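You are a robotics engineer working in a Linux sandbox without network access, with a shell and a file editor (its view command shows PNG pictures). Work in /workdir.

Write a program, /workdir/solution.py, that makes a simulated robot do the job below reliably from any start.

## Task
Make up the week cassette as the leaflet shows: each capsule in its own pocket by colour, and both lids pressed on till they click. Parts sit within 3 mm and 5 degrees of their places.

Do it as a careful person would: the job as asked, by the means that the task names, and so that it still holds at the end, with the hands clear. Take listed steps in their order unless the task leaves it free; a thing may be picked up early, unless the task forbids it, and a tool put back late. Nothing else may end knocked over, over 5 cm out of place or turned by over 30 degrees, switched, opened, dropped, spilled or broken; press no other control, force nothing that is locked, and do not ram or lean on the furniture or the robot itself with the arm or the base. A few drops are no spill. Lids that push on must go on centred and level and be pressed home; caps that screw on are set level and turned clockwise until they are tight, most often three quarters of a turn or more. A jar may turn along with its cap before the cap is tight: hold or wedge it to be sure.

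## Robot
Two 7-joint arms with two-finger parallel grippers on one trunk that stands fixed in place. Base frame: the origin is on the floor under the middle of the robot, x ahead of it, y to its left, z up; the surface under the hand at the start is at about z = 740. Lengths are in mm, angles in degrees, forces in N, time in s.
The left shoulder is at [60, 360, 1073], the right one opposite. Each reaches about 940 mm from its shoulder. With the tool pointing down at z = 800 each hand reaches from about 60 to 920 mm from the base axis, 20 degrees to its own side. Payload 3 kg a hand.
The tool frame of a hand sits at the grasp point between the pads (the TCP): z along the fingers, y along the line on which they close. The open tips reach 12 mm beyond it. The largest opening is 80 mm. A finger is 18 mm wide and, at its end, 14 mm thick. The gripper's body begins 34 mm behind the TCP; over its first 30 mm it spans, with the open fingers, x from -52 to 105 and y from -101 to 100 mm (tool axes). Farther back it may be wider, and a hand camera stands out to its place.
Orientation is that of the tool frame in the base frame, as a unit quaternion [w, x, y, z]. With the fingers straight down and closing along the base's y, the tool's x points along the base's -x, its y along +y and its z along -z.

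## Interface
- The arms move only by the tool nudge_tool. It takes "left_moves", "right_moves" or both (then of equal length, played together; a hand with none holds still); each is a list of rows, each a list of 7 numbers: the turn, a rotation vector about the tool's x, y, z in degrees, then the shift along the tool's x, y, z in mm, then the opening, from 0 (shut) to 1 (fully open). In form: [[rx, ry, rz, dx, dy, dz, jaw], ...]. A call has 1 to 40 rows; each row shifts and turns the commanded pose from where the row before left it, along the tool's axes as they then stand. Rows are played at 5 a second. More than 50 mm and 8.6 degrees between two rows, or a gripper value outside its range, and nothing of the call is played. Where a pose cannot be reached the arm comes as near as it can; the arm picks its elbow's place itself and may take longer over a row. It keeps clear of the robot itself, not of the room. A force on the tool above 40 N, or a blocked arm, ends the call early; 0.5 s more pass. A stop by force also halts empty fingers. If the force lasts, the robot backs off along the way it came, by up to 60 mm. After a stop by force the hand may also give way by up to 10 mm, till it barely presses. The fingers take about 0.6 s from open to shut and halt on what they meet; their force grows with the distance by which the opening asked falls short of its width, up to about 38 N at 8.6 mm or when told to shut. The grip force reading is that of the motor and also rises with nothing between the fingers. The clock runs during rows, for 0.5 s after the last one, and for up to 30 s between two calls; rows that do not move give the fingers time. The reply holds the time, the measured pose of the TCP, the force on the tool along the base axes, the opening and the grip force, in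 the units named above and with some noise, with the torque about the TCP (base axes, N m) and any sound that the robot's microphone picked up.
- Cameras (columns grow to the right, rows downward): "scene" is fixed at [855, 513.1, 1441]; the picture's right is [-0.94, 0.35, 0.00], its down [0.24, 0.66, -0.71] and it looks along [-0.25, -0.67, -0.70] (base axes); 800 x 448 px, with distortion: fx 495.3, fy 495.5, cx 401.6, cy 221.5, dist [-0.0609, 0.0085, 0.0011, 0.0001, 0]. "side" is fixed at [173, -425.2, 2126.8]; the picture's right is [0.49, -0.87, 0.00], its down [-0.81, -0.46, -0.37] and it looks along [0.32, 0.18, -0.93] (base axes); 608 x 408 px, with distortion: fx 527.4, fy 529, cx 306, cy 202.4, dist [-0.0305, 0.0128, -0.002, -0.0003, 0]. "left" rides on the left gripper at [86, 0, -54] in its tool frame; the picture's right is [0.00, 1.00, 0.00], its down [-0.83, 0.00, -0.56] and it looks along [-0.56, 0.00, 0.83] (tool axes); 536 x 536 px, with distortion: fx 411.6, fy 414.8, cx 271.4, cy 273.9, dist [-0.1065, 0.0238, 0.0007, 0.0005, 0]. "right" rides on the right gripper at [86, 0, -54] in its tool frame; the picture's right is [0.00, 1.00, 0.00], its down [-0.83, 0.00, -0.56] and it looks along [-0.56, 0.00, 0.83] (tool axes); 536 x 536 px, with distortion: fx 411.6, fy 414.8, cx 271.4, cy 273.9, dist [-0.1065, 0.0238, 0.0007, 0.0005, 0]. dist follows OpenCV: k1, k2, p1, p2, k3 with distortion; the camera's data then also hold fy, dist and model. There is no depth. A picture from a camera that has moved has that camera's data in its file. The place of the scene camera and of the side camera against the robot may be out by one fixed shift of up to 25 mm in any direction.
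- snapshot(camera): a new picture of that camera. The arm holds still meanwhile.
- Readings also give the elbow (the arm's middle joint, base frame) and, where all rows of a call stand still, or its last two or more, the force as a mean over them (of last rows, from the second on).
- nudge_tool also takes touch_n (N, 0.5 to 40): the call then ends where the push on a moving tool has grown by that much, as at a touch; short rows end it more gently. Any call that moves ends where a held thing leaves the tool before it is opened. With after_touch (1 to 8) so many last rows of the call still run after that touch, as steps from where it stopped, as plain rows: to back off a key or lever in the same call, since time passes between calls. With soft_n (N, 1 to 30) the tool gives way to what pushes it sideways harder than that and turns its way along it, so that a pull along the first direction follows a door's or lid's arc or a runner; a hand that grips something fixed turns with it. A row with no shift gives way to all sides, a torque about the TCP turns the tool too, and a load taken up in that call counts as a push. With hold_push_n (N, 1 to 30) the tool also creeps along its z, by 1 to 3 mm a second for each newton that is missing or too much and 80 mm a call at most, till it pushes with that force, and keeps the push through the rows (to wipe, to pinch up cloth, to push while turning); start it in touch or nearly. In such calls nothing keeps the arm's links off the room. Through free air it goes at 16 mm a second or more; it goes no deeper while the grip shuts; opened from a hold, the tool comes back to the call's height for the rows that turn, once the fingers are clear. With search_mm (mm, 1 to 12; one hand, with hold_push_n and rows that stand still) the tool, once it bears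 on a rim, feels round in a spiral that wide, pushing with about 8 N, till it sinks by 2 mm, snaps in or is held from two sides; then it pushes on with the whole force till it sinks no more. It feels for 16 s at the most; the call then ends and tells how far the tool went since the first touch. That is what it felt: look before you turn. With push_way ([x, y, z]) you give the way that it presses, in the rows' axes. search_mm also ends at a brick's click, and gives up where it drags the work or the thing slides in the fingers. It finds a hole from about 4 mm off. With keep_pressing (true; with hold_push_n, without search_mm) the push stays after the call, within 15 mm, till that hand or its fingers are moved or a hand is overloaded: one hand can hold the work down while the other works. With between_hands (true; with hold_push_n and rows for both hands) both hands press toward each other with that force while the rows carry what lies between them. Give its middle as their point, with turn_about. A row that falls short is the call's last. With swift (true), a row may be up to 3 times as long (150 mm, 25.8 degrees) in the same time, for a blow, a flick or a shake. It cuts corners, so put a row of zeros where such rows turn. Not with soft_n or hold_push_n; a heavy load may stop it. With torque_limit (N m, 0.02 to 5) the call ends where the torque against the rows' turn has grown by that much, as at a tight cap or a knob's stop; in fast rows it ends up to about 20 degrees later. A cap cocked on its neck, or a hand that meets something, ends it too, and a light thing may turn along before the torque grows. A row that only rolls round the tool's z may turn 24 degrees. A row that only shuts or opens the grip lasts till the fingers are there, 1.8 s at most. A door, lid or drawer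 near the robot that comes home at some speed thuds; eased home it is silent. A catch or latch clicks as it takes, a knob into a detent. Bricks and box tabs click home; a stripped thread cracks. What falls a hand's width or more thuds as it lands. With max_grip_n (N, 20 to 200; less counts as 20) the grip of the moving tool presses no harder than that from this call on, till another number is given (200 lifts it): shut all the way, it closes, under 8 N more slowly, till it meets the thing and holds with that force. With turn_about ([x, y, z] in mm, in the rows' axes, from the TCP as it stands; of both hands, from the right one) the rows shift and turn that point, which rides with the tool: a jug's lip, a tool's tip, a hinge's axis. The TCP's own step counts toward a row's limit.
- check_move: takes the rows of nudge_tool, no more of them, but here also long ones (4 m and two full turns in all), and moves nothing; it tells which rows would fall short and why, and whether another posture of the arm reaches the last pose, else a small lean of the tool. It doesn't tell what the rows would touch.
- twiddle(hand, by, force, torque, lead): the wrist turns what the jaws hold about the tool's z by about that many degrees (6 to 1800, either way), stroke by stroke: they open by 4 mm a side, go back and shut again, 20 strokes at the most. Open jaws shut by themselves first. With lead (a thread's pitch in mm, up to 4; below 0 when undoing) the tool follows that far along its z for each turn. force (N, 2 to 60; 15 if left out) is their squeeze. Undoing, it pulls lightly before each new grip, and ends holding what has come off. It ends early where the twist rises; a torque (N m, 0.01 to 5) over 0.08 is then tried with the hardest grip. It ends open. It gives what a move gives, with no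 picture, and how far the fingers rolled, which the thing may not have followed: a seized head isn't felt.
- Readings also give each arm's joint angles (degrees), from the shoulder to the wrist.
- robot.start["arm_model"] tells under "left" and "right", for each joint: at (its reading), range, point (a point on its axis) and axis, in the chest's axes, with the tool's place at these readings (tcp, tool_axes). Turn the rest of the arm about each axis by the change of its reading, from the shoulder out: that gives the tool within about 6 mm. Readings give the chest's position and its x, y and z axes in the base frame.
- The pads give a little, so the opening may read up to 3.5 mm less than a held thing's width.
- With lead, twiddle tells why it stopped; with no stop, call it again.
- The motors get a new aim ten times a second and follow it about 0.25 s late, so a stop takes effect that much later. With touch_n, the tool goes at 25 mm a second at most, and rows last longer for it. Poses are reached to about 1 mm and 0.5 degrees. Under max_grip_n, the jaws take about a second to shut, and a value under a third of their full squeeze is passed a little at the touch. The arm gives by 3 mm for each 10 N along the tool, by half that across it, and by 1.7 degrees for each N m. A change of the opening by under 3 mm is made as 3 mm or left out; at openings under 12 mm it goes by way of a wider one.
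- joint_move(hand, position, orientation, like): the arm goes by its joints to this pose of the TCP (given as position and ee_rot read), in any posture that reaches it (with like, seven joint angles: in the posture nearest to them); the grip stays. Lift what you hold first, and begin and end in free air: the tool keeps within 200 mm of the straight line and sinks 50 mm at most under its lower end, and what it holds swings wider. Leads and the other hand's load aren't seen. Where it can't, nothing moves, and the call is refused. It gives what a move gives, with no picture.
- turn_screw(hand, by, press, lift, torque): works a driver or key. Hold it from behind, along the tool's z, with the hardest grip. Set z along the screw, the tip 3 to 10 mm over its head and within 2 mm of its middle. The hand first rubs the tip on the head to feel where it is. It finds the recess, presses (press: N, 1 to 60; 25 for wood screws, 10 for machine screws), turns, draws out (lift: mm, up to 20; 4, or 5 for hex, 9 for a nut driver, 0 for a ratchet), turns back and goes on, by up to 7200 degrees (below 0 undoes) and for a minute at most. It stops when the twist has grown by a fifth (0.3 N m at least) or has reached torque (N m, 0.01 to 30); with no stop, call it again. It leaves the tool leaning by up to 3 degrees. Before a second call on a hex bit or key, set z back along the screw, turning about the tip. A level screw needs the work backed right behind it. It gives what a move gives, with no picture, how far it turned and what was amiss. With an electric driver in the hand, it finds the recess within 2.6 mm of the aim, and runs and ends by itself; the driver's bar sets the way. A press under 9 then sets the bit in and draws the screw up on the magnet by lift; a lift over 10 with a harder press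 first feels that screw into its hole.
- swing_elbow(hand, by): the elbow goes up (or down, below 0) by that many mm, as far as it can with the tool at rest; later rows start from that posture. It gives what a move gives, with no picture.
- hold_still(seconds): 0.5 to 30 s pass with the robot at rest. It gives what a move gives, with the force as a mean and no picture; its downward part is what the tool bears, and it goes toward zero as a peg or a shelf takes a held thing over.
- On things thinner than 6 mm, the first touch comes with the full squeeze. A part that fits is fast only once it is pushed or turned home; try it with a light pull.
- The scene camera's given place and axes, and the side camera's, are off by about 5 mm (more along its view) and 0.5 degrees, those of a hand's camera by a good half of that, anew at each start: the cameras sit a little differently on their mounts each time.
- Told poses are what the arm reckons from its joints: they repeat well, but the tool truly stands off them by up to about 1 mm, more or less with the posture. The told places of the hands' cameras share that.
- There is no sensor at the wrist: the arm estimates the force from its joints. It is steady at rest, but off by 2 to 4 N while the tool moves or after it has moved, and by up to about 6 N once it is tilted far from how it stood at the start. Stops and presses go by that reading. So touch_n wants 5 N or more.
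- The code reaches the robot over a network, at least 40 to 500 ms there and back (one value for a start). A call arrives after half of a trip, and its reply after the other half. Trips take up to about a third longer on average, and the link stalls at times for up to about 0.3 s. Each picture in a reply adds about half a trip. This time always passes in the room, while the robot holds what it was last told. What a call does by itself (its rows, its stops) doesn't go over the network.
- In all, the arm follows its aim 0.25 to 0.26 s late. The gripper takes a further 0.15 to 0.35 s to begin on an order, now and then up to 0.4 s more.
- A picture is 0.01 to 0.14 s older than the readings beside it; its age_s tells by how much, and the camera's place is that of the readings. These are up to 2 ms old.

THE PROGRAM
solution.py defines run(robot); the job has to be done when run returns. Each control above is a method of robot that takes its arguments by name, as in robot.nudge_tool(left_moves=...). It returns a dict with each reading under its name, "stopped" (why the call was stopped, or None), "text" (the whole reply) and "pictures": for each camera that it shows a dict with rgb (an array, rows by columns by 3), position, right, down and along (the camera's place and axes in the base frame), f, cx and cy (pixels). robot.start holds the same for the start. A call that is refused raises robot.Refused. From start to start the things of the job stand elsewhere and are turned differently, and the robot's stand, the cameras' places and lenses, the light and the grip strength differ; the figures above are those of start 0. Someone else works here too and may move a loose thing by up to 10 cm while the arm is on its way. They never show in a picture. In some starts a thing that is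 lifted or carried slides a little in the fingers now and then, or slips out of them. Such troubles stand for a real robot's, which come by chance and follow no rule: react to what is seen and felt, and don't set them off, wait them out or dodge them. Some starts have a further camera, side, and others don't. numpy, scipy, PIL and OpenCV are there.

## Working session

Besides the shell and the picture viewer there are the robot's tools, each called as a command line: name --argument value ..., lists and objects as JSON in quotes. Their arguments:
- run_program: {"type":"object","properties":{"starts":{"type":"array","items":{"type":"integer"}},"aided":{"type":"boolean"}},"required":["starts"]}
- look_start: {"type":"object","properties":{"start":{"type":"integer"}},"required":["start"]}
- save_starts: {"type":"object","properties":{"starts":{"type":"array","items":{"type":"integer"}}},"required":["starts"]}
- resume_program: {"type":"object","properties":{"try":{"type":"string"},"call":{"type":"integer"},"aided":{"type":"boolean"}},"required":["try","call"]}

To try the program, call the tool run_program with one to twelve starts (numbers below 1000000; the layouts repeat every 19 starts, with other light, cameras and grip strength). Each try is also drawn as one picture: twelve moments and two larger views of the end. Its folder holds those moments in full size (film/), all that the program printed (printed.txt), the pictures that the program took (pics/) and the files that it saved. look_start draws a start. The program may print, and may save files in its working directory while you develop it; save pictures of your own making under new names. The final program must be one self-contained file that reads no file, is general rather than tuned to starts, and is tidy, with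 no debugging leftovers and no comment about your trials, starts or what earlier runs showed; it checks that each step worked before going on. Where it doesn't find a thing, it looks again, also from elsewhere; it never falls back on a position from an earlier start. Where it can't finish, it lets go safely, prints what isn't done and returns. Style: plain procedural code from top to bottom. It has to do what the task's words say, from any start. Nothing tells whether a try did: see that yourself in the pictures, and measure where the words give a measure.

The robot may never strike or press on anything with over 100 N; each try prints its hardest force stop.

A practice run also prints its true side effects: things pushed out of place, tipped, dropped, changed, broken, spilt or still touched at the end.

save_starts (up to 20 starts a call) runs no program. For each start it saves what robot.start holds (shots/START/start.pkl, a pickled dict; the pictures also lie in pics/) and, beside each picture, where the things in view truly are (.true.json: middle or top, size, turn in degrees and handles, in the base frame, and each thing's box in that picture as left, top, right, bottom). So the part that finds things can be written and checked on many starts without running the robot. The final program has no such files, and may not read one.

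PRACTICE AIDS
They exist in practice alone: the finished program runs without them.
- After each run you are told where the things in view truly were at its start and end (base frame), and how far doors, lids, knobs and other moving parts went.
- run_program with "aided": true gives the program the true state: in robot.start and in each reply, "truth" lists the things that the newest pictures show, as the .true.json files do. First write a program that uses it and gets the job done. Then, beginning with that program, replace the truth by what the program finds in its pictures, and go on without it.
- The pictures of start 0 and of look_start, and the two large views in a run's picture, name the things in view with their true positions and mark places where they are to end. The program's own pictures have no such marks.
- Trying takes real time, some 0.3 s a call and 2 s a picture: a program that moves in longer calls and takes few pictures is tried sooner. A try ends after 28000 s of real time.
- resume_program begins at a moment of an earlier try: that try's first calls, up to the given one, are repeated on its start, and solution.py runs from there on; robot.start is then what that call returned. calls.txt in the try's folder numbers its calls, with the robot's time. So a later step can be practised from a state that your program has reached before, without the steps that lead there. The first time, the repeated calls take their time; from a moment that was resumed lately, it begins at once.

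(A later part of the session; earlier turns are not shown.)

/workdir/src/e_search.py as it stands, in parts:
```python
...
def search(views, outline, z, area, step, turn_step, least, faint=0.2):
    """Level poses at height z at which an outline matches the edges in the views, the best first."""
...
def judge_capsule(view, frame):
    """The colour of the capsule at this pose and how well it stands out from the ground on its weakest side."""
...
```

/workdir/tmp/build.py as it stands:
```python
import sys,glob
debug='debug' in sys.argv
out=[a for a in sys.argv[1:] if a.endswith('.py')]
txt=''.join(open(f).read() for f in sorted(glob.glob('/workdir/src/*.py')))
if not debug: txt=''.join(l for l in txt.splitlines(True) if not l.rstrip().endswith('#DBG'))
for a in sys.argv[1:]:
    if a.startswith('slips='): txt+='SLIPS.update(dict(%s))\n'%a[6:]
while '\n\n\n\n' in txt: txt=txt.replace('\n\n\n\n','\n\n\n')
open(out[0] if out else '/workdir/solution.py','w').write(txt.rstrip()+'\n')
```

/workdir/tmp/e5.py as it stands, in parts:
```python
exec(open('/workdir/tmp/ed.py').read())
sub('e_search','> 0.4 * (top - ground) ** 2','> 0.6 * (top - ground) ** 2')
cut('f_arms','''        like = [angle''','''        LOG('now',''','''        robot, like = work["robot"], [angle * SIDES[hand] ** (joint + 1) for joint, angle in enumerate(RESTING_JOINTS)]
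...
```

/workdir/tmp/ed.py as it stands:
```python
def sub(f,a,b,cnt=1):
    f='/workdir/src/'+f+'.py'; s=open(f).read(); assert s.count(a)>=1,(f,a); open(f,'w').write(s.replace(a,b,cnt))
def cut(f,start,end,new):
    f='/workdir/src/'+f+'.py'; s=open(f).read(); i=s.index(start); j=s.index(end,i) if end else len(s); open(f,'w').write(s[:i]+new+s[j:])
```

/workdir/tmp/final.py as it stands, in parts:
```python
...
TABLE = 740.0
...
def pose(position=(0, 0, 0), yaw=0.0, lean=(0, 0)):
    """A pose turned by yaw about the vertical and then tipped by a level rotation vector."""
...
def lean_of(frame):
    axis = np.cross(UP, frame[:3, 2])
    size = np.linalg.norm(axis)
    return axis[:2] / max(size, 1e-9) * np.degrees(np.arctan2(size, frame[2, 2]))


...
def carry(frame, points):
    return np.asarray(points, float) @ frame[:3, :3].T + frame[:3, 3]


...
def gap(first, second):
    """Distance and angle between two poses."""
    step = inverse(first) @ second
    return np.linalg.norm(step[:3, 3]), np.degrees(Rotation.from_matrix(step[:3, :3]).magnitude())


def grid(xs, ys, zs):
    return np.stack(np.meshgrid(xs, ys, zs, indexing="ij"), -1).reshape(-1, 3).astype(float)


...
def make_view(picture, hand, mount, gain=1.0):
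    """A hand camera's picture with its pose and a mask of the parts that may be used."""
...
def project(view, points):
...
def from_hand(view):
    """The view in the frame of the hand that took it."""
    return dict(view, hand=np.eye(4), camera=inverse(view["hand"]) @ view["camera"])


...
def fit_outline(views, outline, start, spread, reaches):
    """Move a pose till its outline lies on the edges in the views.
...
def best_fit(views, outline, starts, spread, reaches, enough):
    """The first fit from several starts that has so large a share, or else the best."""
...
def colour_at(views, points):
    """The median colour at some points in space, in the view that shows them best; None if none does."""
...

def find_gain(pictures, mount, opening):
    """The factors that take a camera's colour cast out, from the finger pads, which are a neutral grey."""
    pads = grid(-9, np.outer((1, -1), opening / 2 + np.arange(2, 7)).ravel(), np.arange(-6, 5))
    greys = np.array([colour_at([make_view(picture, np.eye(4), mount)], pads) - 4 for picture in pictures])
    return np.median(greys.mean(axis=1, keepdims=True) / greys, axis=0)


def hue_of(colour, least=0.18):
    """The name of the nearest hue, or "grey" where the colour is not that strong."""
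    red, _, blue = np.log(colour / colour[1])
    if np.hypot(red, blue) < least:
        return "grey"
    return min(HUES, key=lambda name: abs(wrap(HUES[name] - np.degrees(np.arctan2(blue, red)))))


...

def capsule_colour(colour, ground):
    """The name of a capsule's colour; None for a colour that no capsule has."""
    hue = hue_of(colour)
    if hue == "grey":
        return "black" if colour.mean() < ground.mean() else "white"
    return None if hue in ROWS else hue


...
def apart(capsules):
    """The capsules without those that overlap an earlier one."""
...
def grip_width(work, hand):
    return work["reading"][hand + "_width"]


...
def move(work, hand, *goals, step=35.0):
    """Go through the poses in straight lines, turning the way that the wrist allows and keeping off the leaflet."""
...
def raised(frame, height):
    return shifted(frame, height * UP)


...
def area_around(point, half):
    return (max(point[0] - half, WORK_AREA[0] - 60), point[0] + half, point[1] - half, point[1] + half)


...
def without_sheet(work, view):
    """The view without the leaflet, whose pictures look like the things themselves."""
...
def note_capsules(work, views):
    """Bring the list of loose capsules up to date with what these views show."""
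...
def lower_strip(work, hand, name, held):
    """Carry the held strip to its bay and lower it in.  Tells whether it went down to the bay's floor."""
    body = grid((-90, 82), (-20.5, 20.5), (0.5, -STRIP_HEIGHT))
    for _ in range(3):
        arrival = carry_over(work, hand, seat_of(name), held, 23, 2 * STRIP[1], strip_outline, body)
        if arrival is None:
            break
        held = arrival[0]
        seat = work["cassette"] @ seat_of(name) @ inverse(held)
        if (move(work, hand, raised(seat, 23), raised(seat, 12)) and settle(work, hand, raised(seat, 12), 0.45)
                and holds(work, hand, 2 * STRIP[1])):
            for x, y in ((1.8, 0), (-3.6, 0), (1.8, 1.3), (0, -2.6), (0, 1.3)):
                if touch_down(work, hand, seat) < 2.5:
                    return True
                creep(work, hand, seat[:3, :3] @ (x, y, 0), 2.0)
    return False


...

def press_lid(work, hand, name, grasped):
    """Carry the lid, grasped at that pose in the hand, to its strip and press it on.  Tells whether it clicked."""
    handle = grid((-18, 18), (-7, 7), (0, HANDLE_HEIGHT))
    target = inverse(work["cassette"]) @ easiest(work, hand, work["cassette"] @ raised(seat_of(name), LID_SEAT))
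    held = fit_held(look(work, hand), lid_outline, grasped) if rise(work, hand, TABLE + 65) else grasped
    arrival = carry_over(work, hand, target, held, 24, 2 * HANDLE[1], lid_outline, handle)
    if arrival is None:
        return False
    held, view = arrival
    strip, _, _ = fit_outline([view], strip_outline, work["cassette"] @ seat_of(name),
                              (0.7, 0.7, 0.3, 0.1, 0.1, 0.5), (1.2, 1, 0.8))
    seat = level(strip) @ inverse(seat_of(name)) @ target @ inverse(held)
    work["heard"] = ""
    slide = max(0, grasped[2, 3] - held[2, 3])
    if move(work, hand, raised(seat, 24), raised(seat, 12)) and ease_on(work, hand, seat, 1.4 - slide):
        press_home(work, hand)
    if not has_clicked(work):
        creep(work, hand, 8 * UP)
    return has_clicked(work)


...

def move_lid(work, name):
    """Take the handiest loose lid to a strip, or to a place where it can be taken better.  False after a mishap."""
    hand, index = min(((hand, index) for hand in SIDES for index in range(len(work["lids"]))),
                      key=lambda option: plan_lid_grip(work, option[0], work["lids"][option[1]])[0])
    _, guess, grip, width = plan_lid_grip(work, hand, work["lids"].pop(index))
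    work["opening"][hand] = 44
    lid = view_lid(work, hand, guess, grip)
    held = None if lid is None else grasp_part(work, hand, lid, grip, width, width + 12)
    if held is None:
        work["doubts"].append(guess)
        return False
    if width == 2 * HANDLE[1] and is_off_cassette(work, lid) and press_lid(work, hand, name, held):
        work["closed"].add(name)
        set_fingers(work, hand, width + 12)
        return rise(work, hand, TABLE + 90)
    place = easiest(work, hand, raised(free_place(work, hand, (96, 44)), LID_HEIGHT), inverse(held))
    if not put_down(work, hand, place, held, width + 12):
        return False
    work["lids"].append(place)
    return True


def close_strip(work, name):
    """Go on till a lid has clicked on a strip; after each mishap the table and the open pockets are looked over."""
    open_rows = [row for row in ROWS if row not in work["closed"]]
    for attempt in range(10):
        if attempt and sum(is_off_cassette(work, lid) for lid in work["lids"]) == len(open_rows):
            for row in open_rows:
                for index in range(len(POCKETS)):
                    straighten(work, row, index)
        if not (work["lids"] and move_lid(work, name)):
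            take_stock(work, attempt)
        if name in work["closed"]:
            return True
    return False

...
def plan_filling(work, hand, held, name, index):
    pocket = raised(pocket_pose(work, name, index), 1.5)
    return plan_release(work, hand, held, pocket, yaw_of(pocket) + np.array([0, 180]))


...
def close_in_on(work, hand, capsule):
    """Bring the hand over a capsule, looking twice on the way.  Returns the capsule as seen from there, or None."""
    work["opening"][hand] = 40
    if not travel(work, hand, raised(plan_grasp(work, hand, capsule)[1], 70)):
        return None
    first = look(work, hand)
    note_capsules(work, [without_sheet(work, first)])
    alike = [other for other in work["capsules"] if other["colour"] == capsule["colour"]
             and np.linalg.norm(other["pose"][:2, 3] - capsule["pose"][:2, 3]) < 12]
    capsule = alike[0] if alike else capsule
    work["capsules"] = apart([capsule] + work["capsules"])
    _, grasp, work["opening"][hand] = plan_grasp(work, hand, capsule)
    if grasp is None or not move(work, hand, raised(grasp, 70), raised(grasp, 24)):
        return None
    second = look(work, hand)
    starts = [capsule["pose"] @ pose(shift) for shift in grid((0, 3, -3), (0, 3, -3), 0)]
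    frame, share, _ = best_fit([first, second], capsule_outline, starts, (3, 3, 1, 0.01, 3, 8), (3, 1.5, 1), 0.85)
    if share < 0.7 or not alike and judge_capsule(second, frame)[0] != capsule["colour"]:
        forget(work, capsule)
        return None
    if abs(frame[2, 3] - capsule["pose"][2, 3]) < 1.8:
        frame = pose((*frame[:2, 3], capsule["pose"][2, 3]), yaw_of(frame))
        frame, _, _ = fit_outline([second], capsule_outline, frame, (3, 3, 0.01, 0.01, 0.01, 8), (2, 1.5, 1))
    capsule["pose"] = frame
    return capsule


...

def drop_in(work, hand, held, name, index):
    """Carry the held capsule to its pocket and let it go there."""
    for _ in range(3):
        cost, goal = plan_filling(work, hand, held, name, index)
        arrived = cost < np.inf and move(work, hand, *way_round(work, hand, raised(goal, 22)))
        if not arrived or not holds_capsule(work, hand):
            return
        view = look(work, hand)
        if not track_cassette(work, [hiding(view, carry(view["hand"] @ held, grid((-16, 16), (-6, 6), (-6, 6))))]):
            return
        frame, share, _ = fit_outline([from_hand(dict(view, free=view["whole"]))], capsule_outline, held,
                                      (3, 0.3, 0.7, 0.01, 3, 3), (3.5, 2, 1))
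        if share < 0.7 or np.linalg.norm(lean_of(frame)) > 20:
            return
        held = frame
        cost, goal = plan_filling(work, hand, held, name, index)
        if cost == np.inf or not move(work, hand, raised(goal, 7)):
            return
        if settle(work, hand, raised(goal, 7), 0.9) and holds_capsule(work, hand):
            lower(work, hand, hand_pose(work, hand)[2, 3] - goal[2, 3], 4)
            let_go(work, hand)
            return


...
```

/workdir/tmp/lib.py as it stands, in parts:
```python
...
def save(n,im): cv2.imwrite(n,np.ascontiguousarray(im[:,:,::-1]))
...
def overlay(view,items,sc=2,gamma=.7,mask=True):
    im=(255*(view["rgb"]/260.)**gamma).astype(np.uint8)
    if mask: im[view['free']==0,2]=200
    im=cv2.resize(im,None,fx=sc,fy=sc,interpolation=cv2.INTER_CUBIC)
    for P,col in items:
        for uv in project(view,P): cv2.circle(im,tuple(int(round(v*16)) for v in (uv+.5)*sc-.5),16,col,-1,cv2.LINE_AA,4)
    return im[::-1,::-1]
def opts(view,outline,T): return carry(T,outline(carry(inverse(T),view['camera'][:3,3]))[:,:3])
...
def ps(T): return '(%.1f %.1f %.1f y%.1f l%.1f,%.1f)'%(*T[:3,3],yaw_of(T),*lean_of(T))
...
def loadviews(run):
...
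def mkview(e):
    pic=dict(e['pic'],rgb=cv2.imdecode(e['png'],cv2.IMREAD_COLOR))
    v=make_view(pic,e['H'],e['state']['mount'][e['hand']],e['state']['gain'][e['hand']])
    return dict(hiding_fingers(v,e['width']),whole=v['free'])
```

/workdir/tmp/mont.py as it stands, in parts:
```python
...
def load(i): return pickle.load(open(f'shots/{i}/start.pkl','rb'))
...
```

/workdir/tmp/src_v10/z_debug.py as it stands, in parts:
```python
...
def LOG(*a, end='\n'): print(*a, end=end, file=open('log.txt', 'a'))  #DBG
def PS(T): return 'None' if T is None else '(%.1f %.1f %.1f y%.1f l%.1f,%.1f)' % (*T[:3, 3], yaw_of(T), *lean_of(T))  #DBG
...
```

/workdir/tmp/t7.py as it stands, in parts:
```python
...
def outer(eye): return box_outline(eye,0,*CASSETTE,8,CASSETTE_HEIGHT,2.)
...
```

```bash
cd /workdir && grep -E "JOLT" runs/03[257]_*/log.txt | sed -E 's/^runs.03._start//; s/.log.txt//' | cut -c1-170; grep -hE "^(pressed|eased)" runs/03[2567]_*/log.txt | tr -d '[],' | awk '{if($1=="pressed"){a=$2;b=$3;f=$6}else print a,b,f,"|",$2,$3,$4,$5}' | sort -k2 -n | awk 'NR%6==1'
```

```text
59:lowered (0.7 -0.4 1.1 y-0.0 l0.2,0.2) [-0.3, 0.0, 1.7] JOLT M1:-3>-1 JOLT M0:-2>1 JOLT E1:-1>1
59:lowered (0.3 0.6 1.6 y-0.1 l-0.0,0.1) [-1.2, 0.4, 1.2] JOLT E2:3>1
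61:lowered (-0.1 0.1 0.5 y0.2 l0.2,-0.3) [-1.5, 0.6, 1.1] JOLT M3:-3>0 JOLT E1:-6>-4
61:lowered (0.7 0.1 -0.5 y-0.0 l-0.1,0.3) [-1.0, -0.2, 1.6] JOLT E5:0>3 JOLT E1:-4>0 JOLT M6:-2>0 JOLT E0:0>-4
67:lowered (0.0 0.4 0.6 y-0.2 l0.1,0.1) [-0.9, 1.4, 2.2] JOLT M1:-2>0
69:lowered (-0.2 -0.1 1.5 y-0.1 l-0.3,0.1) [0.6, -0.2, 1.7] JOLT M4:2>0
72:strip under lid (0.4 0.3 0.2 y0.1 l0.0,-0.0) 0.8 JOLT E1:3>1
74:strip under lid (-0.2 0.3 -0.2 y-0.1 l0.0,-0.0) 0.83 JOLT E2:4>1
87:lowered (0.2 -0.0 1.5 y0.0 l0.1,-0.4) [-0.3, 0.4, 2.0] JOLT M0:-1>-3 JOLT M1:0>3 JOLT M2:1>-4
87:lowered (0.1 -0.1 1.3 y0.1 l-0.2,0.5) [-0.7, -0.6, 1.6] JOLT M2:-4>4
88:lowered (1.6 -0.2 -1.6 y0.1 l0.1,-0.1) [-0.3, 0.9, 1.4] JOLT M3:-1>-5 JOLT M2:-1>6 JOLT M6:3>7 JOLT M4:0>-2
88:opened JOLT M4:-2>0
88:opened JOLT E1:0>2
89:strip under lid (0.3 0.5 0.1 y-0.2 l-0.0,-0.0) JOLT E3:-3>-1
93:opened JOLT E5:2>-1
95:strip under lid (-0.3 -0.2 -0.1 y0.3 l0.0,0.0) JOLT M1:2>0
0 0.0 1.6 | 0.0 -0.3 -2.6 1.4
9.5 1.2 17.5 | 1.1 1.3 -0.9 1.6
5.7 1.4 12.1 | 1.3 -3.2 -1.4 3.0
9.5 1.4 17.2 | 1.2 0.4 -1.0 0.7
11.4 1.5 22.9 | 1.3 -0.5 -1.6 2.7
9.5 1.5 20.3 | 1.4 -2.1 0.4 1.8
11.4 1.7 20.9 | 1.6 1.3 -1.6 3.7
13.3 1.8 20.7 | 1.6 1.3 0.8 1.3
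15.2 2.4 27.1 | 2.2 0.4 -1.5 2.8
19.0 3.6 34.9 | 3.4 -2.5 0.3 2.9
15.2 3.9 26.1 | 3.7 -0.1 -1.5 2.7
17.1 4.1 29.3 | 3.9 -1.5 -0.5 3.6
```

```bash
cd /workdir && cat > tmp/e6.py <<'EOF'
exec(open('/workdir/tmp/ed.py').read())
cut('e_search','''def find_gain(''','''def hue_of(''','''def pad_colour(view, opening):
    """The colour of the dark finger pads, in a view from the hand."""
    return colour_at([view], grid(-9, np.outer((1, -1), opening / 2 + np.arange(2, 7)).ravel(), np.arange(-6, 5)))


def find_gain(pictures, mount, opening):
    """The factors that take a camera's colour cast out, from the finger pads, which are a neutral grey."""
    greys = np.array([pad_colour(make_view(picture, np.eye(4), mount), opening) - 4 for picture in pictures])
    return np.median(greys.mean(axis=1, keepdims=True) / greys, axis=0)


''')
sub('e_search','''def capsule_colour(colour, ground):
    """The name of a capsule's colour; None for a colour that no capsule has."""
    hue = hue_of(colour)
''','''def capsule_colour(colour, ground, least=0.18):
    """The name of a capsule's colour, black being darker than the ground; None for a colour that no capsule has."""
    hue = hue_of(colour, least)
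''')
sub('i_caps','''def drop_in(work, hand, held, name, index):
    """Carry the held capsule to its pocket and let it go there."""
''','''def check_held(work, hand, view, held, colour):
    """The held capsule's pose in the hand; None unless the view shows it lying well there and of that colour."""
    view = from_hand(dict(view, free=view["whole"]))
    frame, share, _ = fit_outline([view], capsule_outline, held, (3, 0.3, 0.7, 0.01, 3, 3), (3.5, 2, 1))
    LOG('  in hand', PS(frame), round(share, 2))  #DBG
    body = colour_at([view], carry(frame, grid(np.arange(-9, 1), np.arange(-2, 3), 0)))
    if share < 0.7 or np.linalg.norm(lean_of(frame)) > 20 or body is None:
        return None
    if capsule_colour(body, 1.6 * pad_colour(view, grip_width(work, hand)), 0.33) != colour: LOG('WRONG COLOUR', body)  #DBG
    return frame if capsule_colour(body, 1.6 * pad_colour(view, grip_width(work, hand)), 0.33) == colour else None


def drop_in(work, hand, held, name, index):
    """Carry the held capsule to its pocket and let it go there, if all looks right."""
''')
cut('i_caps','''        frame, share, _ = fit_outline([from_hand(dict(view, free=view["whole"]))]''','''        cost, goal = plan_filling(work, hand, held, name, index)
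        if cost == np.inf or not move(work, hand, raised(goal, 7))''','''        held = check_held(work, hand, view, held, work["plan"][name][index])
        if held is None:
            return
''')
cut('i_caps','''    alike = [other for other in work["capsules"]''','''    _, grasp, work["opening"][hand] = plan_grasp''','''    near = [other for other in work["capsules"] if np.linalg.norm(other["pose"][:2, 3] - capsule["pose"][:2, 3]) < 12]
    alike = [other for other in near if other["colour"] == capsule["colour"]]
    if alike:
        capsule = alike[0]
    elif len(apart([capsule] + near)) > len(near):
        work["capsules"].append(capsule)
    else:
        return None
''')
sub('h_parts','''def press_lid(work, hand, name, grasped):
    """Carry the lid, grasped at that pose in the hand, to its strip and press it on.  Tells whether it clicked."""
''','''def press_lid(work, hand, name, grasped, slant):
    """Carry the lid, grasped at that pose in the hand, to its strip and press it on.  Tells whether it clicked.

    A lid that has tipped in the fingers by more than slant would not go on level, and is not tried.
    """
''')
sub('h_parts','''    if arrival is None:
        return False
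    held, view = arrival
''','''    if arrival is None or gap(grasped, arrival[0])[1] > slant:
        return False
    held, view = arrival
''')
sub('h_parts','def move_lid(work, name):','def move_lid(work, name, slant):')
sub('h_parts','press_lid(work, hand, name, held):','press_lid(work, hand, name, held, slant):')
sub('h_parts','move_lid(work, name)):','move_lid(work, name, 2.5 + attempt / 2)):')
EOF
python3 tmp/e6.py; python3 tmp/build.py tmp/final.py && python3 tmp/lint.py tmp/final.py long; sed -n '/^def close_in_on/,/^def pick_capsule/p' src/i_caps.py; cat > tmp/t_ih2.py <<'EOF'
exec(open('/workdir/tmp/lib.py').read())
R=pickle.load(open('tmp/inhand.pkl','rb'))
print([(r[1],r[2],r[3],capsule_colour(r[4],1.6*r[5],.33)) for r in R if r[0]=='hand' and capsule_colour(r[4],1.6*r[5],.33)!=r[3]])
E=loadviews('037_start90')
for n in range(22,55):
    for c in E[n]['state']['capsules']:
        if np.linalg.norm(c['pose'][:2,3]-(538,250))<12 and c['colour']=='black': print(n,end=' ')
EOF
python3 tmp/t_ih2.py
```

```text
unused top ['run']
unused in drawing_outline {'eye'}
unused in find_mount {'eye'}
UNDEFINED in park {'suppress'}
1839 lines; 0 over 120
def close_in_on(work, hand, capsule):
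    """Bring the hand over a capsule, looking twice on the way.  Returns the capsule as seen from there, or None."""
    work["opening"][hand] = 40
    if not travel(work, hand, raised(plan_grasp(work, hand, capsule)[1], 70)):
        return None
    first = look(work, hand)
    note_capsules(work, [without_sheet(work, first)])
    near = [other for other in work["capsules"] if np.linalg.norm(other["pose"][:2, 3] - capsule["pose"][:2, 3]) < 12]
    alike = [other for other in near if other["colour"] == capsule["colour"]]
    if alike:
        capsule = alike[0]
    elif len(apart([capsule] + near)) > len(near):
        work["capsules"].append(capsule)
    else:
        return None
    _, grasp, work["opening"][hand] = plan_grasp(work, hand, capsule)
    if grasp is None or not move(work, hand, raised(grasp, 70), raised(grasp, 24)):
        return None
    second = look(work, hand)
    starts = [capsule["pose"] @ pose(shift) for shift in grid((0, 3, -3), (0, 3, -3), 0)]
    frame, share, _ = best_fit([first, second], capsule_outline, starts, (3, 3, 1, 0.01, 3, 8), (3, 1.5, 1), 0.85)
    LOG('capsule', hand, capsule["colour"], PS(frame), round(share, 2), TRUE(work, 'capsule', frame), '' if alike else 'UNSEEN')  #DBG
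    if share < 0.7 or not alike and judge_capsule(second, frame)[0] != capsule["colour"]:
        forget(work, capsule)
        return None
    if abs(frame[2, 3] - capsule["pose"][2, 3]) < 1.8:
        frame = pose((*frame[:2, 3], capsule["pose"][2, 3]), yaw_of(frame))
        frame, _, _ = fit_outline([second], capsule_outline, frame, (3, 3, 0.01, 0.01, 0.01, 8), (2, 1.5, 1))
    capsule["pose"] = frame
    return capsule


def pick_capsule(work, hand, capsule):
[('037_start90', 56, 'black', 'green')]
29 30 31 32 33 34 35 36 37 38 39 40 41 42 43 44 45 46 47 48 49 50 51 52 53 54 
```

```bash
cd /workdir && cat > tmp/t_ph.py <<'EOF'
exec(open('/workdir/tmp/lib.py').read())
E=loadviews('037_start90'); v=mkview(E[28]); area=area_around(np.array([538,250,745.]),40)
items=[]
for guess in search([v], capsule_outline, TABLE+7, area, 1.0, 15, 0.4)[:40]:
    frame, share, _ = fit_outline([v], capsule_outline, guess, (3, 3, 0.1, 0.01, 0.1, 15), (3, 2, 1.5))
    c=judge_capsule(v,frame); print(ps(frame),round(share,2),c); items.append((opts(v,capsule_outline,frame)[::2],(255,0,0)))
im=overlay(v,items[:2],sc=4,mask=False); c=((np.array([536,536])-project(v,np.array([538,250,745.])))*4).astype(int)
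save('tmp/o.png',im[max(0,c[1]-200):c[1]+200,max(0,c[0]-250):c[0]+250])
EOF
python3 tmp/t_ph.py
```

```text
(543.9 245.8 747.0 y65.5 l-0.0,0.0) 0.75 ('black', np.float64(0.16739144161086805))
```

View /workdir/tmp/o.png

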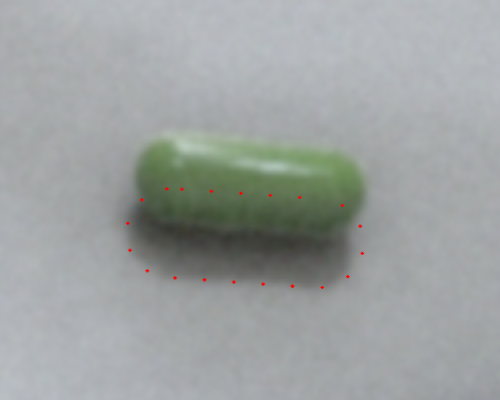

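```bash
cd /workdir && cat > tmp/t_ph2.py <<'EOF'
exec(open('/workdir/tmp/lib.py').read())
from multiprocessing import Pool
import collections
cv2.setNumThreads(1)
OLD=find_capsules
def NEW(view, area, z):
    found = []
    for guess in search([view], capsule_outline, z, area, 1.0, 15, 0.4)[:40]:
        starts = [guess @ pose((0, aside, 0)) for aside in (0, 4, -4)]
        frame, share, _ = best_fit([view], capsule_outline, starts, (3, 3, 0.1, 0.01, 0.1, 15), (3, 2, 1.5), 0.9)
        colour, clearness = judge_capsule(view, frame)
        if share > 0.6 and colour and clearness > 0:
            found.append((-share * clearness, {"pose": frame, "colour": colour}))
    return apart([capsule for _, capsule in sorted(found, key=lambda pair: pair[0])])
COL={'moringa':'green','beetroot':'red','calcium':'white','black':'black'}
def one(d):
    global find_capsules
    E=loadviews(d[5:]); out=[]; S=E[max(E)]['state']
    ns=[n for n,e in E.items() if (n<=9 or 38<e['width']<42) and n<90 and e['state']['closed']==set()]
    for n in ns:
        e=E[n]; st=dict(e['state'])
        if n<=9: st=dict(E[12]['state'])
        v=without_sheet(st,mkview(e)); T=[t for t in e['truth'] if 'capsule' in t['name']] if n>9 else [t for k in range(1,12) for t in E[k]['truth'] if 'capsule' in t['name']]
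        for tag,f in (('old',OLD),('new',NEW)):
            find_capsules=f; w=dict(st,capsules=[]); t0=time.time(); note_capsules(w,[v]); out.append((tag,'time',time.time()-t0))
            for c in w['capsules']:
                D=[(np.linalg.norm(c['pose'][:2,3]-t['centre'][:2]),COL[t['name'].split()[0]]) for t in T]; dist,col=min(D) if D else (99,'')
                kind='right' if dist<4.5 and col==c['colour'] else 'offset' if dist<12 and col==c['colour'] else 'WRONG' if dist<12 else 'unlisted '+c['colour']
                out.append((tag,kind,(d[5:],n)))
    return out
with Pool(8) as p: R=sum(p.map(one,sorted(glob.glob('runs/03[257]_*'))),[])
for tag in ('old','new'):
    print(tag,dict(collections.Counter(k for t,k,_ in R if t==tag and k!='time')),'time %.2f'%np.mean([x for t,k,x in R if t==tag and k=='time']),[x for t,k,x in R if t==tag and k=='WRONG'][:8])
EOF
nproc; time python3 tmp/t_ph2.py
```

```text
2
old {'right': 1773, 'unlisted black': 145, 'offset': 9, 'unlisted white': 1, 'WRONG': 3, 'unlisted green': 1} time 1.39 [('032_start68', 30), ('035_start71', 59), ('037_start90', 28)]
new {'right': 1791, 'unlisted black': 144, 'offset': 6, 'unlisted white': 1, 'WRONG': 2, 'unlisted green': 1} time 1.68 [('032_start68', 30), ('037_start90', 28)]
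real	4m24.633s
user	8m30.165s
sys	0m10.726s
```

```bash
cd /workdir && cat > tmp/t_ph.py <<'EOF'
exec(open('/workdir/tmp/lib.py').read())
E=loadviews('037_start90'); v=mkview(E[28]); area=area_around(np.array([538,250,745.]),40)
for guess in search([v], capsule_outline, TABLE+7, area, 1.0, 15, 0.4)[:40]:
  for a in (0,4,-4,6,-6):
    frame, share, _ = fit_outline([v], capsule_outline, guess@pose((0,a,0)), (3, 3, 0.1, 0.01, 0.1, 15), (3, 2, 1.5))
    c=judge_capsule(v,frame); print(a,ps(guess),ps(frame),round(share,2),c)
eye=v['camera'][:3,3]; print(eye, eye + v["camera"][:3, 2] * (TABLE - eye[2]) / v["camera"][2, 2], .85*(eye[2]-TABLE))
E=loadviews('032_start68'); e=E[30]; w=dict(e['state'],capsules=[]); note_capsules(w,[without_sheet(w,mkview(e))])
for c in w['capsules']:
    t=min([t for t in e['truth'] if 'capsule' in t['name']],key=lambda t:np.linalg.norm(c['pose'][:2,3]-t['centre'][:2]))
    if c['colour'][0]!={'m':'g','c':'w'}.get(t['name'][0],'r' if 'beet' in t['name'] else 'b'): print(c['colour'],ps(c['pose']),t['name'],t['centre'])
EOF
python3 tmp/t_ph.py
```

```text
0 (544.0 245.0 747.0 y60.0 l0.0,0.0) (543.9 245.8 747.0 y65.5 l-0.0,0.0) 0.75 ('black', np.float64(0.16739144161086805))
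4 (544.0 245.0 747.0 y60.0 l0.0,0.0) (540.6 247.0 747.0 y65.1 l-0.0,0.0) 0.8 ('green', np.float64(0.045756613755215836))
-4 (544.0 245.0 747.0 y60.0 l0.0,0.0) (548.0 242.8 747.0 y63.5 l0.0,-0.0) 0.45 ('black', np.float64(-0.19885102520226486))
6 (544.0 245.0 747.0 y60.0 l0.0,0.0) (539.5 247.7 747.0 y62.7 l0.0,-0.0) 0.62 ('green', np.float64(-0.06465614254273117))
-6 (544.0 245.0 747.0 y60.0 l0.0,0.0) (550.2 243.6 747.0 y49.8 l-0.0,0.0) 0.25 ('black', np.float64(-0.2918029831796536))
[626.32 162.89 885.4 ] [532.74 196.91 740.  ] 123.59185035289417
black (575.0 30.5 744.7 y90.5 l-0.0,-0.0) moringa capsule [567.0, 34.0, 745.0]
```

```bash
cd /workdir && cp -r src tmp/src_v11; python3 tmp/build.py debug slips=strip=0.3,lid=0.3,capsule=0,most=2; python3 -c "import solution"; rm -rf runs/01[0-9]_*/pics runs/02[0-9]_*/pics
```

```text
(no output)
```

run_program --starts '[88,90,96,97,98,99,100,101]' --aided true

```text
start 88: the program ran to its end; ended at 1062 s after 580 calls; force stops 0; side effects: none; picture: runs/038_start88/film.png
truly, at the start (base frame, mm): week cassette middle [621.0, -258.0, 747.0], turned 14.0 degrees; morning strip middle [568.0, -591.0, 753.0], turned -85.0 degrees; moringa capsule middle [589.0, 35.0, 749.0], turned -91.0 degrees; beetroot capsule middle [695.0, 50.0, 749.0], turned 7.0 degrees; moringa capsule middle [430.0, -50.0, 745.0], turned 39.0 degrees; beetroot capsule middle [701.0, -29.0, 749.0], turned 100.0 degrees; moringa capsule middle [481.0, -76.0, 745.0], turned -134.0 degrees; calcium capsule middle [766.0, 65.0, 749.0], turned 129.0 degrees; calcium capsule middle [766.0, -27.0, 749.0], turned 167.0 degrees; evening strip middle [636.0, -584.0, 753.0], turned -85.0 degrees; black seed capsule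 middle [668.0, 140.0, 749.0], turned -55.0 degrees; calcium capsule middle [725.0, 141.0, 749.0], turned -105.0 degrees; black seed capsule middle [617.0, 48.0, 749.0], turned 92.0 degrees; beetroot capsule middle [695.0, 100.0, 749.0], turned -7.0 degrees; black seed capsule middle [641.0, 12.0, 749.0], turned -167.0 degrees; moringa capsule middle [552.0, 95.0, 749.0], turned -38.0 degrees
truly, at the end (base frame, mm): week cassette middle [621.0, -258.0, 747.0], turned 14.0 degrees; morning strip middle [609.0, -231.0, 755.0], turned 14.0 degrees; moringa capsule middle [670.0, -275.0, 758.0], turned -75.0 degrees; beetroot capsule middle [614.0, -231.0, 758.0], turned 103.0 degrees; moringa capsule middle [592.0, -234.0, 758.0], turned 105.0 degrees; beetroot capsule middle [571.0, -240.0, 758.0], turned 104.0 degrees; moringa capsule middle [550.0, -246.0, 758.0], turned -76.0 degrees; calcium capsule middle [678.0, -215.0, 758.0], turned 104.0 degrees; calcium capsule middle [656.0, -220.0, 758.0], turned -75.0 degrees; evening strip middle [624.0, -288.0, 755.0], turned 14.0 degrees; black seed capsule middle [692.0, -271.0, 758.0], turned -75.0 degrees; calcium capsule middle [585.0, -298.0, 758.0], turned -76.0 degrees; black seed capsule middle [649.0, -282.0, 758.0], turned 104.0 degrees; beetroot capsule middle [628.0, -285.0, 758.0], turned 104.0 degrees; black seed capsule middle [606.0, -291.0, 758.0], turned -76.0 degrees; moringa capsule middle [635.0, -226.0, 758.0], turned -76.0 degrees
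The cassette is made up and both lids have clicked.

start 90: the program ran to its end; ended at 1355 s after 779 calls; force stops 0; side effects: none; picture: runs/038_start90/film.png
truly, at the start (base frame, mm): week cassette middle [753.0, -87.0, 747.0], turned 148.0 degrees; morning strip middle [457.0, -398.0, 749.0], turned -69.0 degrees; moringa capsule middle [531.0, 186.0, 745.0], turned -78.0 degrees; beetroot capsule middle [745.0, 200.0, 749.0], turned 7.0 degrees; moringa capsule middle [494.0, 78.0, 745.0], turned -130.0 degrees; beetroot capsule middle [783.0, 116.0, 749.0], turned -143.0 degrees; moringa capsule middle [625.0, 100.0, 749.0], turned 0.0 degrees; calcium capsule middle [825.0, 214.0, 749.0], turned 91.0 degrees; calcium capsule middle [805.0, 150.0, 749.0], turned 7.0 degrees; evening strip middle [689.0, -384.0, 753.0], turned -93.0 degrees; black seed capsule middle [690.0, 230.0, 749.0], turned -6.0 degrees; calcium capsule middle [805.0, 250.0, 749.0], turned 0.0 degrees; black seed capsule middle [685.0, 200.0, 749.0], turned -7.0 degrees; beetroot capsule middle [763.0, 289.0, 749.0], turned -23.0 degrees; black seed capsule middle [665.0, 167.0, 749.0], turned 98.0 degrees; moringa capsule middle [536.0, 252.0, 745.0], turned -117.0 degrees
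truly, at the end (base frame, mm): week cassette middle [755.0, -87.0, 747.0], turned 148.0 degrees; morning strip middle [742.0, -115.0, 755.0], turned 148.0 degrees; moringa capsule middle [795.0, -147.0, 758.0], turned -122.0 degrees; beetroot capsule middle [776.0, -134.0, 758.0], turned -122.0 degrees; moringa capsule middle [757.0, -125.0, 758.0], turned -124.0 degrees; beetroot capsule middle [740.0, -111.0, 758.0], turned 59.0 degrees; moringa capsule middle [720.0, -101.0, 758.0], turned 56.0 degrees; calcium capsule middle [806.0, -86.0, 758.0], turned 56.0 degrees; calcium capsule middle [682.0, -77.0, 758.0], turned -122.0 degrees; evening strip middle [773.0, -64.0, 755.0], turned 148.0 degrees; black seed capsule middle [752.0, -51.0, 758.0], turned -122.0 degrees; calcium capsule middle [702.0, -88.0, 758.0], turned -124.0 degrees; black seed capsule middle [714.0, -26.0, 758.0], turned -122.0 degrees; beetroot capsule middle [770.0, -62.0, 758.0], turned -124.0 degrees; black seed capsule middle [789.0, -75.0, 758.0], turned 58.0 degrees; moringa capsule middle [734.0, -39.0, 758.0], turned -122.0 degrees
The cassette is made up and both lids have clicked.

start 96: the program ran to its end; ended at 810 s after 467 calls; force stops 0; side effects: none; picture: runs/038_start96/film.png
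truly, at the start (base frame, mm): week cassette middle [618.0, -96.0, 747.0], turned 158.0 degrees; morning strip middle [423.0, -302.0, 749.0], turned -106.0 degrees; moringa capsule middle [578.0, 199.0, 749.0], turned 128.0 degrees; beetroot capsule middle [700.0, 223.0, 749.0], turned 10.0 degrees; moringa capsule middle [576.0, 146.0, 749.0], turned 6.0 degrees; beetroot capsule middle [702.0, 173.0, 749.0], turned 10.0 degrees; moringa capsule middle [480.0, 161.0, 745.0], turned 169.0 degrees; calcium capsule middle [760.0, 225.0, 749.0], turned -4.0 degrees; calcium capsule middle [768.0, 154.0, 749.0], turned 46.0 degrees; evening strip middle [640.0, -367.0, 753.0], turned -88.0 degrees; black seed capsule middle [638.0, 270.0, 749.0], turned -4.0 degrees; calcium capsule middle [722.0, 313.0, 749.0], turned 172.0 degrees; black seed capsule middle [652.0, 221.0, 749.0], turned 113.0 degrees; beetroot capsule middle [697.0, 272.0, 749.0], turned -4.0 degrees; black seed capsule middle [642.0, 170.0, 749.0], turned -4.0 degrees; moringa capsule middle [402.0, 120.0, 745.0], turned -68.0 degrees
truly, at the end (base frame, mm): week cassette middle [619.0, -95.0, 747.0], turned 158.0 degrees; morning strip middle [611.0, -125.0, 755.0], turned 158.0 degrees; moringa capsule middle [628.0, -132.0, 758.0], turned 67.0 degrees; beetroot capsule middle [606.0, -124.0, 758.0], turned -112.0 degrees; moringa capsule middle [591.0, -53.0, 758.0], turned -112.0 degrees; beetroot capsule middle [631.0, -68.0, 758.0], turned -112.0 degrees; moringa capsule middle [585.0, -116.0, 758.0], turned 68.0 degrees; calcium capsule middle [567.0, -107.0, 758.0], turned -109.0 degrees; calcium capsule middle [546.0, -98.0, 758.0], turned -112.0 degrees; evening strip middle [635.0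, -69.0, 755.0], turned 158.0 degrees; black seed capsule middle [651.0, -75.0, 758.0], turned -113.0 degrees; calcium capsule middle [672.0, -86.0, 758.0], turned 66.0 degrees; black seed capsule middle [692.0, -93.0, 758.0], turned 70.0 degrees; beetroot capsule middle [649.0, -139.0, 758.0], turned -110.0 degrees; black seed capsule middle [611.0, -58.0, 758.0], turned -113.0 degrees; moringa capsule middle [668.0, -149.0, 758.0], turned -112.0 degrees
The cassette is made up and both lids have clicked.

start 97: the program ran to its end; ended at 2310 s after 1348 calls; force stops 0; side effects: none; picture: runs/038_start97/film.png
truly, at the start (base frame, mm): week cassette middle [681.0, -155.0, 747.0], turned -66.0 degrees; morning strip middle [429.0, -335.0, 749.0], turned 106.0 degrees; moringa capsule middle [476.0, 53.0, 745.0], turned 43.0 degrees; beetroot capsule middle [687.0, 172.0, 749.0], turned 12.0 degrees; moringa capsule middle [586.0, 115.0, 749.0], turned -21.0 degrees; beetroot capsule middle [705.0, 109.0, 749.0], turned 104.0 degrees; moringa capsule middle [606.0, 46.0, 749.0], turned -77.0 degrees; calcium capsule middle [747.0, 177.0, 749.0], turned -2.0 degrees; calcium capsule middle [768.0, 109.0, 749.0], turned -179.0 degrees; evening strip middle [631.0, -421.0, 753.0], turned -90.0 degrees; black seed capsule middle [623.0, 216.0, 749.0], turned -2.0 degrees; calcium capsule middle [718.0, 262.0, 749.0], turned 94.0 degrees; black seed capsule middle [639.0, 166.0, 749.0], turned -105.0 degrees; beetroot capsule middle [683.0, 222.0, 749.0], turned -2.0 degrees; black seed capsule middle [632.0, 117.0, 749.0], turned -2.0 degrees; moringa capsule middle [556.0, 177.0, 749.0], turned -173.0 degrees
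truly, at the end (base frame, mm): week cassette middle [681.0, -157.0, 747.0], turned -65.0 degrees; morning strip middle [700.0, -140.0, 761.0], turned -61.0 degrees; moringa capsule middle [694.0, -124.0, 764.0], turned 29.0 degrees; beetroot capsule middle [654.0, -171.0, 758.0], turned -156.0 degrees; moringa capsule middle [715.0, -163.0, 763.0], turned -151.0 degrees; beetroot capsule middle [683.0, -105.0, 765.0], turned 29.0 degrees; moringa capsule middle [672.0, -84.0, 766.0], turned -151.0 degrees; calcium capsule middle [736.0, -201.0, 761.0], turned -151.0 degrees; calcium capsule middle [635.0, -129.0, 758.0], turned 24.0 degrees; evening strip middle [652.0, -166.0, 755.0], turned -66.0 degrees; black seed capsule middle [681.0, -231.0, 758.0], turned 23.0 degrees; calcium capsule middle [725.0, -182.0, 762.0], turned 29.0 degrees; black seed capsule middle [644.0, -149.0, 758.0], turned -156.0 degrees; beetroot capsule middle [704.0, -143.0, 764.0], turned -151.0 degrees; black seed capsule middle [662.0, -190.0, 758.0], turned 22.0 degrees; moringa capsule middle [672.0, -211.0, 758.0], turned -157.0 degrees
Not done: the evening lid

start 98: the program ran to its end; ended at 1380 s after 742 calls; force stops 0; side effects: none; picture: runs/038_start98/film.png
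truly, at the start (base frame, mm): week cassette middle [643.0, -177.0, 747.0], turned -100.0 degrees; morning strip middle [441.0, -377.0, 749.0], turned 88.0 degrees; moringa capsule middle [580.0, 119.0, 749.0], turned 0.0 degrees; beetroot capsule middle [700.0, 120.0, 749.0], turned 7.0 degrees; moringa capsule middle [486.0, 113.0, 745.0], turned -13.0 degrees; beetroot capsule middle [724.0, 69.0, 749.0], turned -59.0 degrees; moringa capsule middle [500.0, 13.0, 745.0], turned 49.0 degrees; calcium capsule middle [760.0, 120.0, 749.0], turned -7.0 degrees; calcium capsule middle [760.0, 70.0, 749.0], turned 7.0 degrees; evening strip middle [636.0, -501.0, 753.0], turned -92.0 degrees; black seed capsule middle [639.0, 169.0, 749.0], turned -7.0 degrees; calcium capsule middle [744.0, 176.0, 749.0], turned 156.0 degrees; black seed capsule middle [640.0, 119.0, 749.0], turned -7.0 degrees; beetroot capsule middle [683.0, 151.0, 749.0], turned -159.0 degrees; black seed capsule middle [655.0, 86.0, 749.0], turned 133.0 degrees; moringa capsule middle [602.0, 199.0, 749.0], turned -97.0 degrees
truly, at the end (base frame, mm): week cassette middle [646.0, -179.0, 747.0], turned -101.0 degrees; morning strip middle [676.0, -181.0, 755.0], turned -101.0 degrees; moringa capsule middle [673.0, -207.0, 758.0], turned -11.0 degrees; moringa capsule middle [681.0, -164.0, 758.0], turned 169.0 degrees; beetroot capsule middle [685.0, -142.0, 758.0], turned 169.0 degrees; moringa capsule middle [687.0, -121.0, 758.0], turned -11.0 degrees; calcium capsule middle [625.0, -130.0, 758.0], turned -11.0 degrees; calcium capsule middle [669.0, -230.0, 758.0], turned -11.0 degrees; evening strip middle [617.0, -170.0, 755.0], turned -101.0 degrees; black seed capsule middle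 [613.0, -195.0, 758.0], turned -11.0 degrees; calcium capsule middle [665.0, -251.0, 758.0], turned -10.0 degrees; black seed capsule middle [603.0, -238.0, 758.0], turned 168.0 degrees; beetroot capsule middle [677.0, -186.0, 758.0], turned 170.0 degrees; black seed capsule middle [620.0, -151.0, 758.0], turned 169.0 degrees; moringa capsule middle [609.0, -216.0, 758.0], turned -11.0 degrees; black seed capsule middle [630.0, -109.0, 758.0], turned -11.0 degrees
The cassette is made up and both lids have clicked.

start 99: the program ran to its end; ended at 1463 s after 798 calls; force stops 0; side effects: none; picture: runs/038_start99/film.png
truly, at the start (base frame, mm): week cassette middle [656.0, -113.0, 747.0], turned 163.0 degrees; morning strip middle [561.0, -366.0, 753.0], turned -92.0 degrees; moringa capsule middle [456.0, 232.0, 745.0], turned 48.0 degrees; beetroot capsule middle [707.0, 206.0, 749.0], turned 7.0 degrees; moringa capsule middle [500.0, 144.0, 745.0], turned 148.0 degrees; beetroot capsule middle [706.0, 156.0, 749.0], turned 7.0 degrees; moringa capsule middle [498.0, 67.0, 745.0], turned -4.0 degrees; calcium capsule middle [785.0, 202.0, 749.0], turned 31.0 degrees; calcium capsule middle [773.0, 118.0, 749.0], turned -45.0 degrees; evening strip middle [629.0, -368.0, 753.0], turned -92.0 degrees; black seed capsule middle [647.0, 290.0, 749.0], turned 56.0 degrees; calcium capsule middle [739.0, 292.0, 749.0], turned -86.0 degrees; black seed capsule middle [669.0, 194.0, 749.0], turned 133.0 degrees; beetroot capsule middle [707.0, 256.0, 749.0], turned -7.0 degrees; black seed capsule middle [646.0, 156.0, 749.0], turned -7.0 degrees; moringa capsule middle [497.0, 284.0, 745.0], turned 59.0 degrees
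truly, at the end (base frame, mm): week cassette middle [659.0, -113.0, 747.0], turned 162.0 degrees; morning strip middle [654.0, -142.0, 755.0], turned 162.0 degrees; moringa capsule middle [714.0, -160.0, 758.0], turned 73.0 degrees; beetroot capsule middle [651.0, -141.0, 758.0], turned -108.0 degrees; moringa capsule middle [672.0, -148.0, 758.0], turned 72.0 degrees; beetroot capsule middle [668.0, -83.0, 758.0], turned -108.0 degrees; moringa capsule middle [625.0, -71.0, 758.0], turned -108.0 degrees; calcium capsule middle [587.0, -122.0, 758.0], turned -108.0 degrees; calcium capsule middle [710.0, -98.0, 758.0], turned -108.0 degrees; evening strip middle [672.0, -86.0, 755.0], turned 162.0 degrees; black seed capsule middle [605.0, -63.0, 758.0], turned 72.0 degrees; calcium capsule middle [607.0, -127.0, 758.0], turned -108.0 degrees; black seed capsule middle [731.0, -105.0, 758.0], turned 72.0 degrees; beetroot capsule middle [693.0, -153.0, 758.0], turned -107.0 degrees; black seed capsule middle [648.0, -78.0, 758.0], turned -108.0 degrees; moringa capsule middle [629.0, -134.0, 758.0], turned 70.0 degrees
The cassette is made up and both lids have clicked.

start 100: the program ran to its end; ended at 1264 s after 718 calls; force stops 0; side effects: none; picture: runs/038_start100/film.png
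truly, at the start (base frame, mm): week cassette middle [693.0, -38.0, 747.0], turned 2.0 degrees; morning strip middle [615.0, -303.0, 753.0], turned -86.0 degrees; moringa capsule middle [557.0, 247.0, 745.0], turned -18.0 degrees; beetroot capsule middle [728.0, 273.0, 749.0], turned 166.0 degrees; moringa capsule middle [593.0, 186.0, 749.0], turned 26.0 degrees; beetroot capsule middle [745.0, 200.0, 749.0], turned 7.0 degrees; moringa capsule middle [531.0, 115.0, 745.0], turned 26.0 degrees; calcium capsule middle [805.0, 250.0, 749.0], turned -7.0 degrees; calcium capsule middle [792.0, 224.0, 749.0], turned 15.0 degrees; evening strip middle [683.0, -299.0, 753.0], turned -86.0 degrees; black seed capsule middle [679.0, 333.0, 749.0], turned 123.0 degrees; calcium capsule middle [762.0, 345.0, 749.0], turned -156.0 degrees; black seed capsule middle [685.0, 250.0, 749.0], turned -7.0 degrees; beetroot capsule middle [745.0, 300.0, 749.0], turned -7.0 degrees; black seed capsule middle [685.0, 200.0, 749.0], turned -7.0 degrees; moringa capsule middle [491.0, 198.0, 745.0], turned -138.0 degrees
truly, at the end (base frame, mm): week cassette middle [692.0, -38.0, 747.0], turned 1.0 degrees; morning strip middle [688.0, -8.0, 755.0], turned 1.0 degrees; moringa capsule middle [669.0, -8.0, 758.0], turned -89.0 degrees; beetroot capsule middle [692.0, -7.0, 758.0], turned 91.0 degrees; moringa capsule middle [735.0, -66.0, 758.0], turned 91.0 degrees; beetroot capsule middle [647.0, -7.0, 758.0], turned -89.0 degrees; moringa capsule middle [714.0, -6.0, 758.0], turned 91.0 degrees; calcium capsule middle [758.0, -6.0, 758.0], turned -87.0 degrees; calcium capsule middle [737.0, -7.0, 758.0], turned -89.0 degrees; evening strip middle [688.0, -68.0, 755.0], turned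 1.0 degrees; black seed capsule middle [627.0, -69.0, 758.0], turned 90.0 degrees; calcium capsule middle [647.0, -69.0, 758.0], turned 91.0 degrees; black seed capsule middle [669.0, -67.0, 758.0], turned -89.0 degrees; beetroot capsule middle [692.0, -67.0, 758.0], turned -89.0 degrees; black seed capsule middle [715.0, -66.0, 758.0], turned -89.0 degrees; moringa capsule middle [626.0, -9.0, 758.0], turned -89.0 degrees
The cassette is made up and both lids have clicked.

start 101: the program ran to its end; ended at 1671 s after 779 calls; force stops 0; side effects: none; picture: runs/038_start101/film.png
truly, at the start (base frame, mm): week cassette middle [665.0, -183.0, 747.0], turned -152.0 degrees; morning strip middle [463.0, -428.0, 749.0], turned -100.0 degrees; moringa capsule middle [547.0, 136.0, 745.0], turned 38.0 degrees; beetroot capsule middle [752.0, 111.0, 749.0], turned -24.0 degrees; moringa capsule middle [503.0, -53.0, 745.0], turned -100.0 degrees; beetroot capsule middle [727.0, 28.0, 749.0], turned 102.0 degrees; moringa capsule middle [545.0, -53.0, 745.0], turned -40.0 degrees; calcium capsule middle [795.0, 108.0, 749.0], turned 137.0 degrees; calcium capsule middle [805.0, 50.0, 749.0], turned 7.0 degrees; evening strip middle [674.0, -458.0, 753.0], turned -103.0 degrees; black seed capsule middle [685.0, 150.0, 749.0], turned -7.0 degrees; calcium capsule middle [786.0, 172.0, 749.0], turned -125.0 degrees; black seed capsule middle [685.0, 100.0, 749.0], turned -7.0 degrees; beetroot capsule middle [745.0, 150.0, 749.0], turned -7.0 degrees; black seed capsule middle [685.0, 50.0, 749.0], turned -7.0 degrees; moringa capsule middle [606.0, 146.0, 749.0], turned -168.0 degrees
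truly, at the end (base frame, mm): week cassette middle [665.0, -182.0, 747.0], turned -153.0 degrees; morning strip middle [682.0, -208.0, 755.0], turned -153.0 degrees; moringa capsule middle [699.0, -199.0, 758.0], turned 116.0 degrees; beetroot capsule middle [679.0, -209.0, 758.0], turned -63.0 degrees; moringa capsule middle [737.0, -179.0, 758.0], turned -63.0 degrees; beetroot capsule middle [718.0, -188.0, 758.0], turned 117.0 degrees; moringa capsule middle [658.0, -219.0, 758.0], turned -63.0 degrees; calcium capsule middle [621.0, -241.0, 758.0], turned 119.0 degrees; calcium capsule middle [692.0, -135.0, 758.0], turned -63.0 degrees; evening strip middle [656.0, -153.0, 755.0], turned -153.0 degrees; black seed capsule middle [672.0, -143.0, 758.0], turned -63.0 degrees; calcium capsule middle [641.0, -230.0, 758.0], turned -61.0 degrees; black seed capsule middle [632.0, -166.0, 758.0], turned -63.0 degrees; beetroot capsule middle [652.0, -154.0, 758.0], turned -64.0 degrees; black seed capsule middle [594.0, -186.0, 758.0], turned -63.0 degrees; moringa capsule middle [613.0, -175.0, 758.0], turned 117.0 degrees
The cassette is made up and both lids have clicked.
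```

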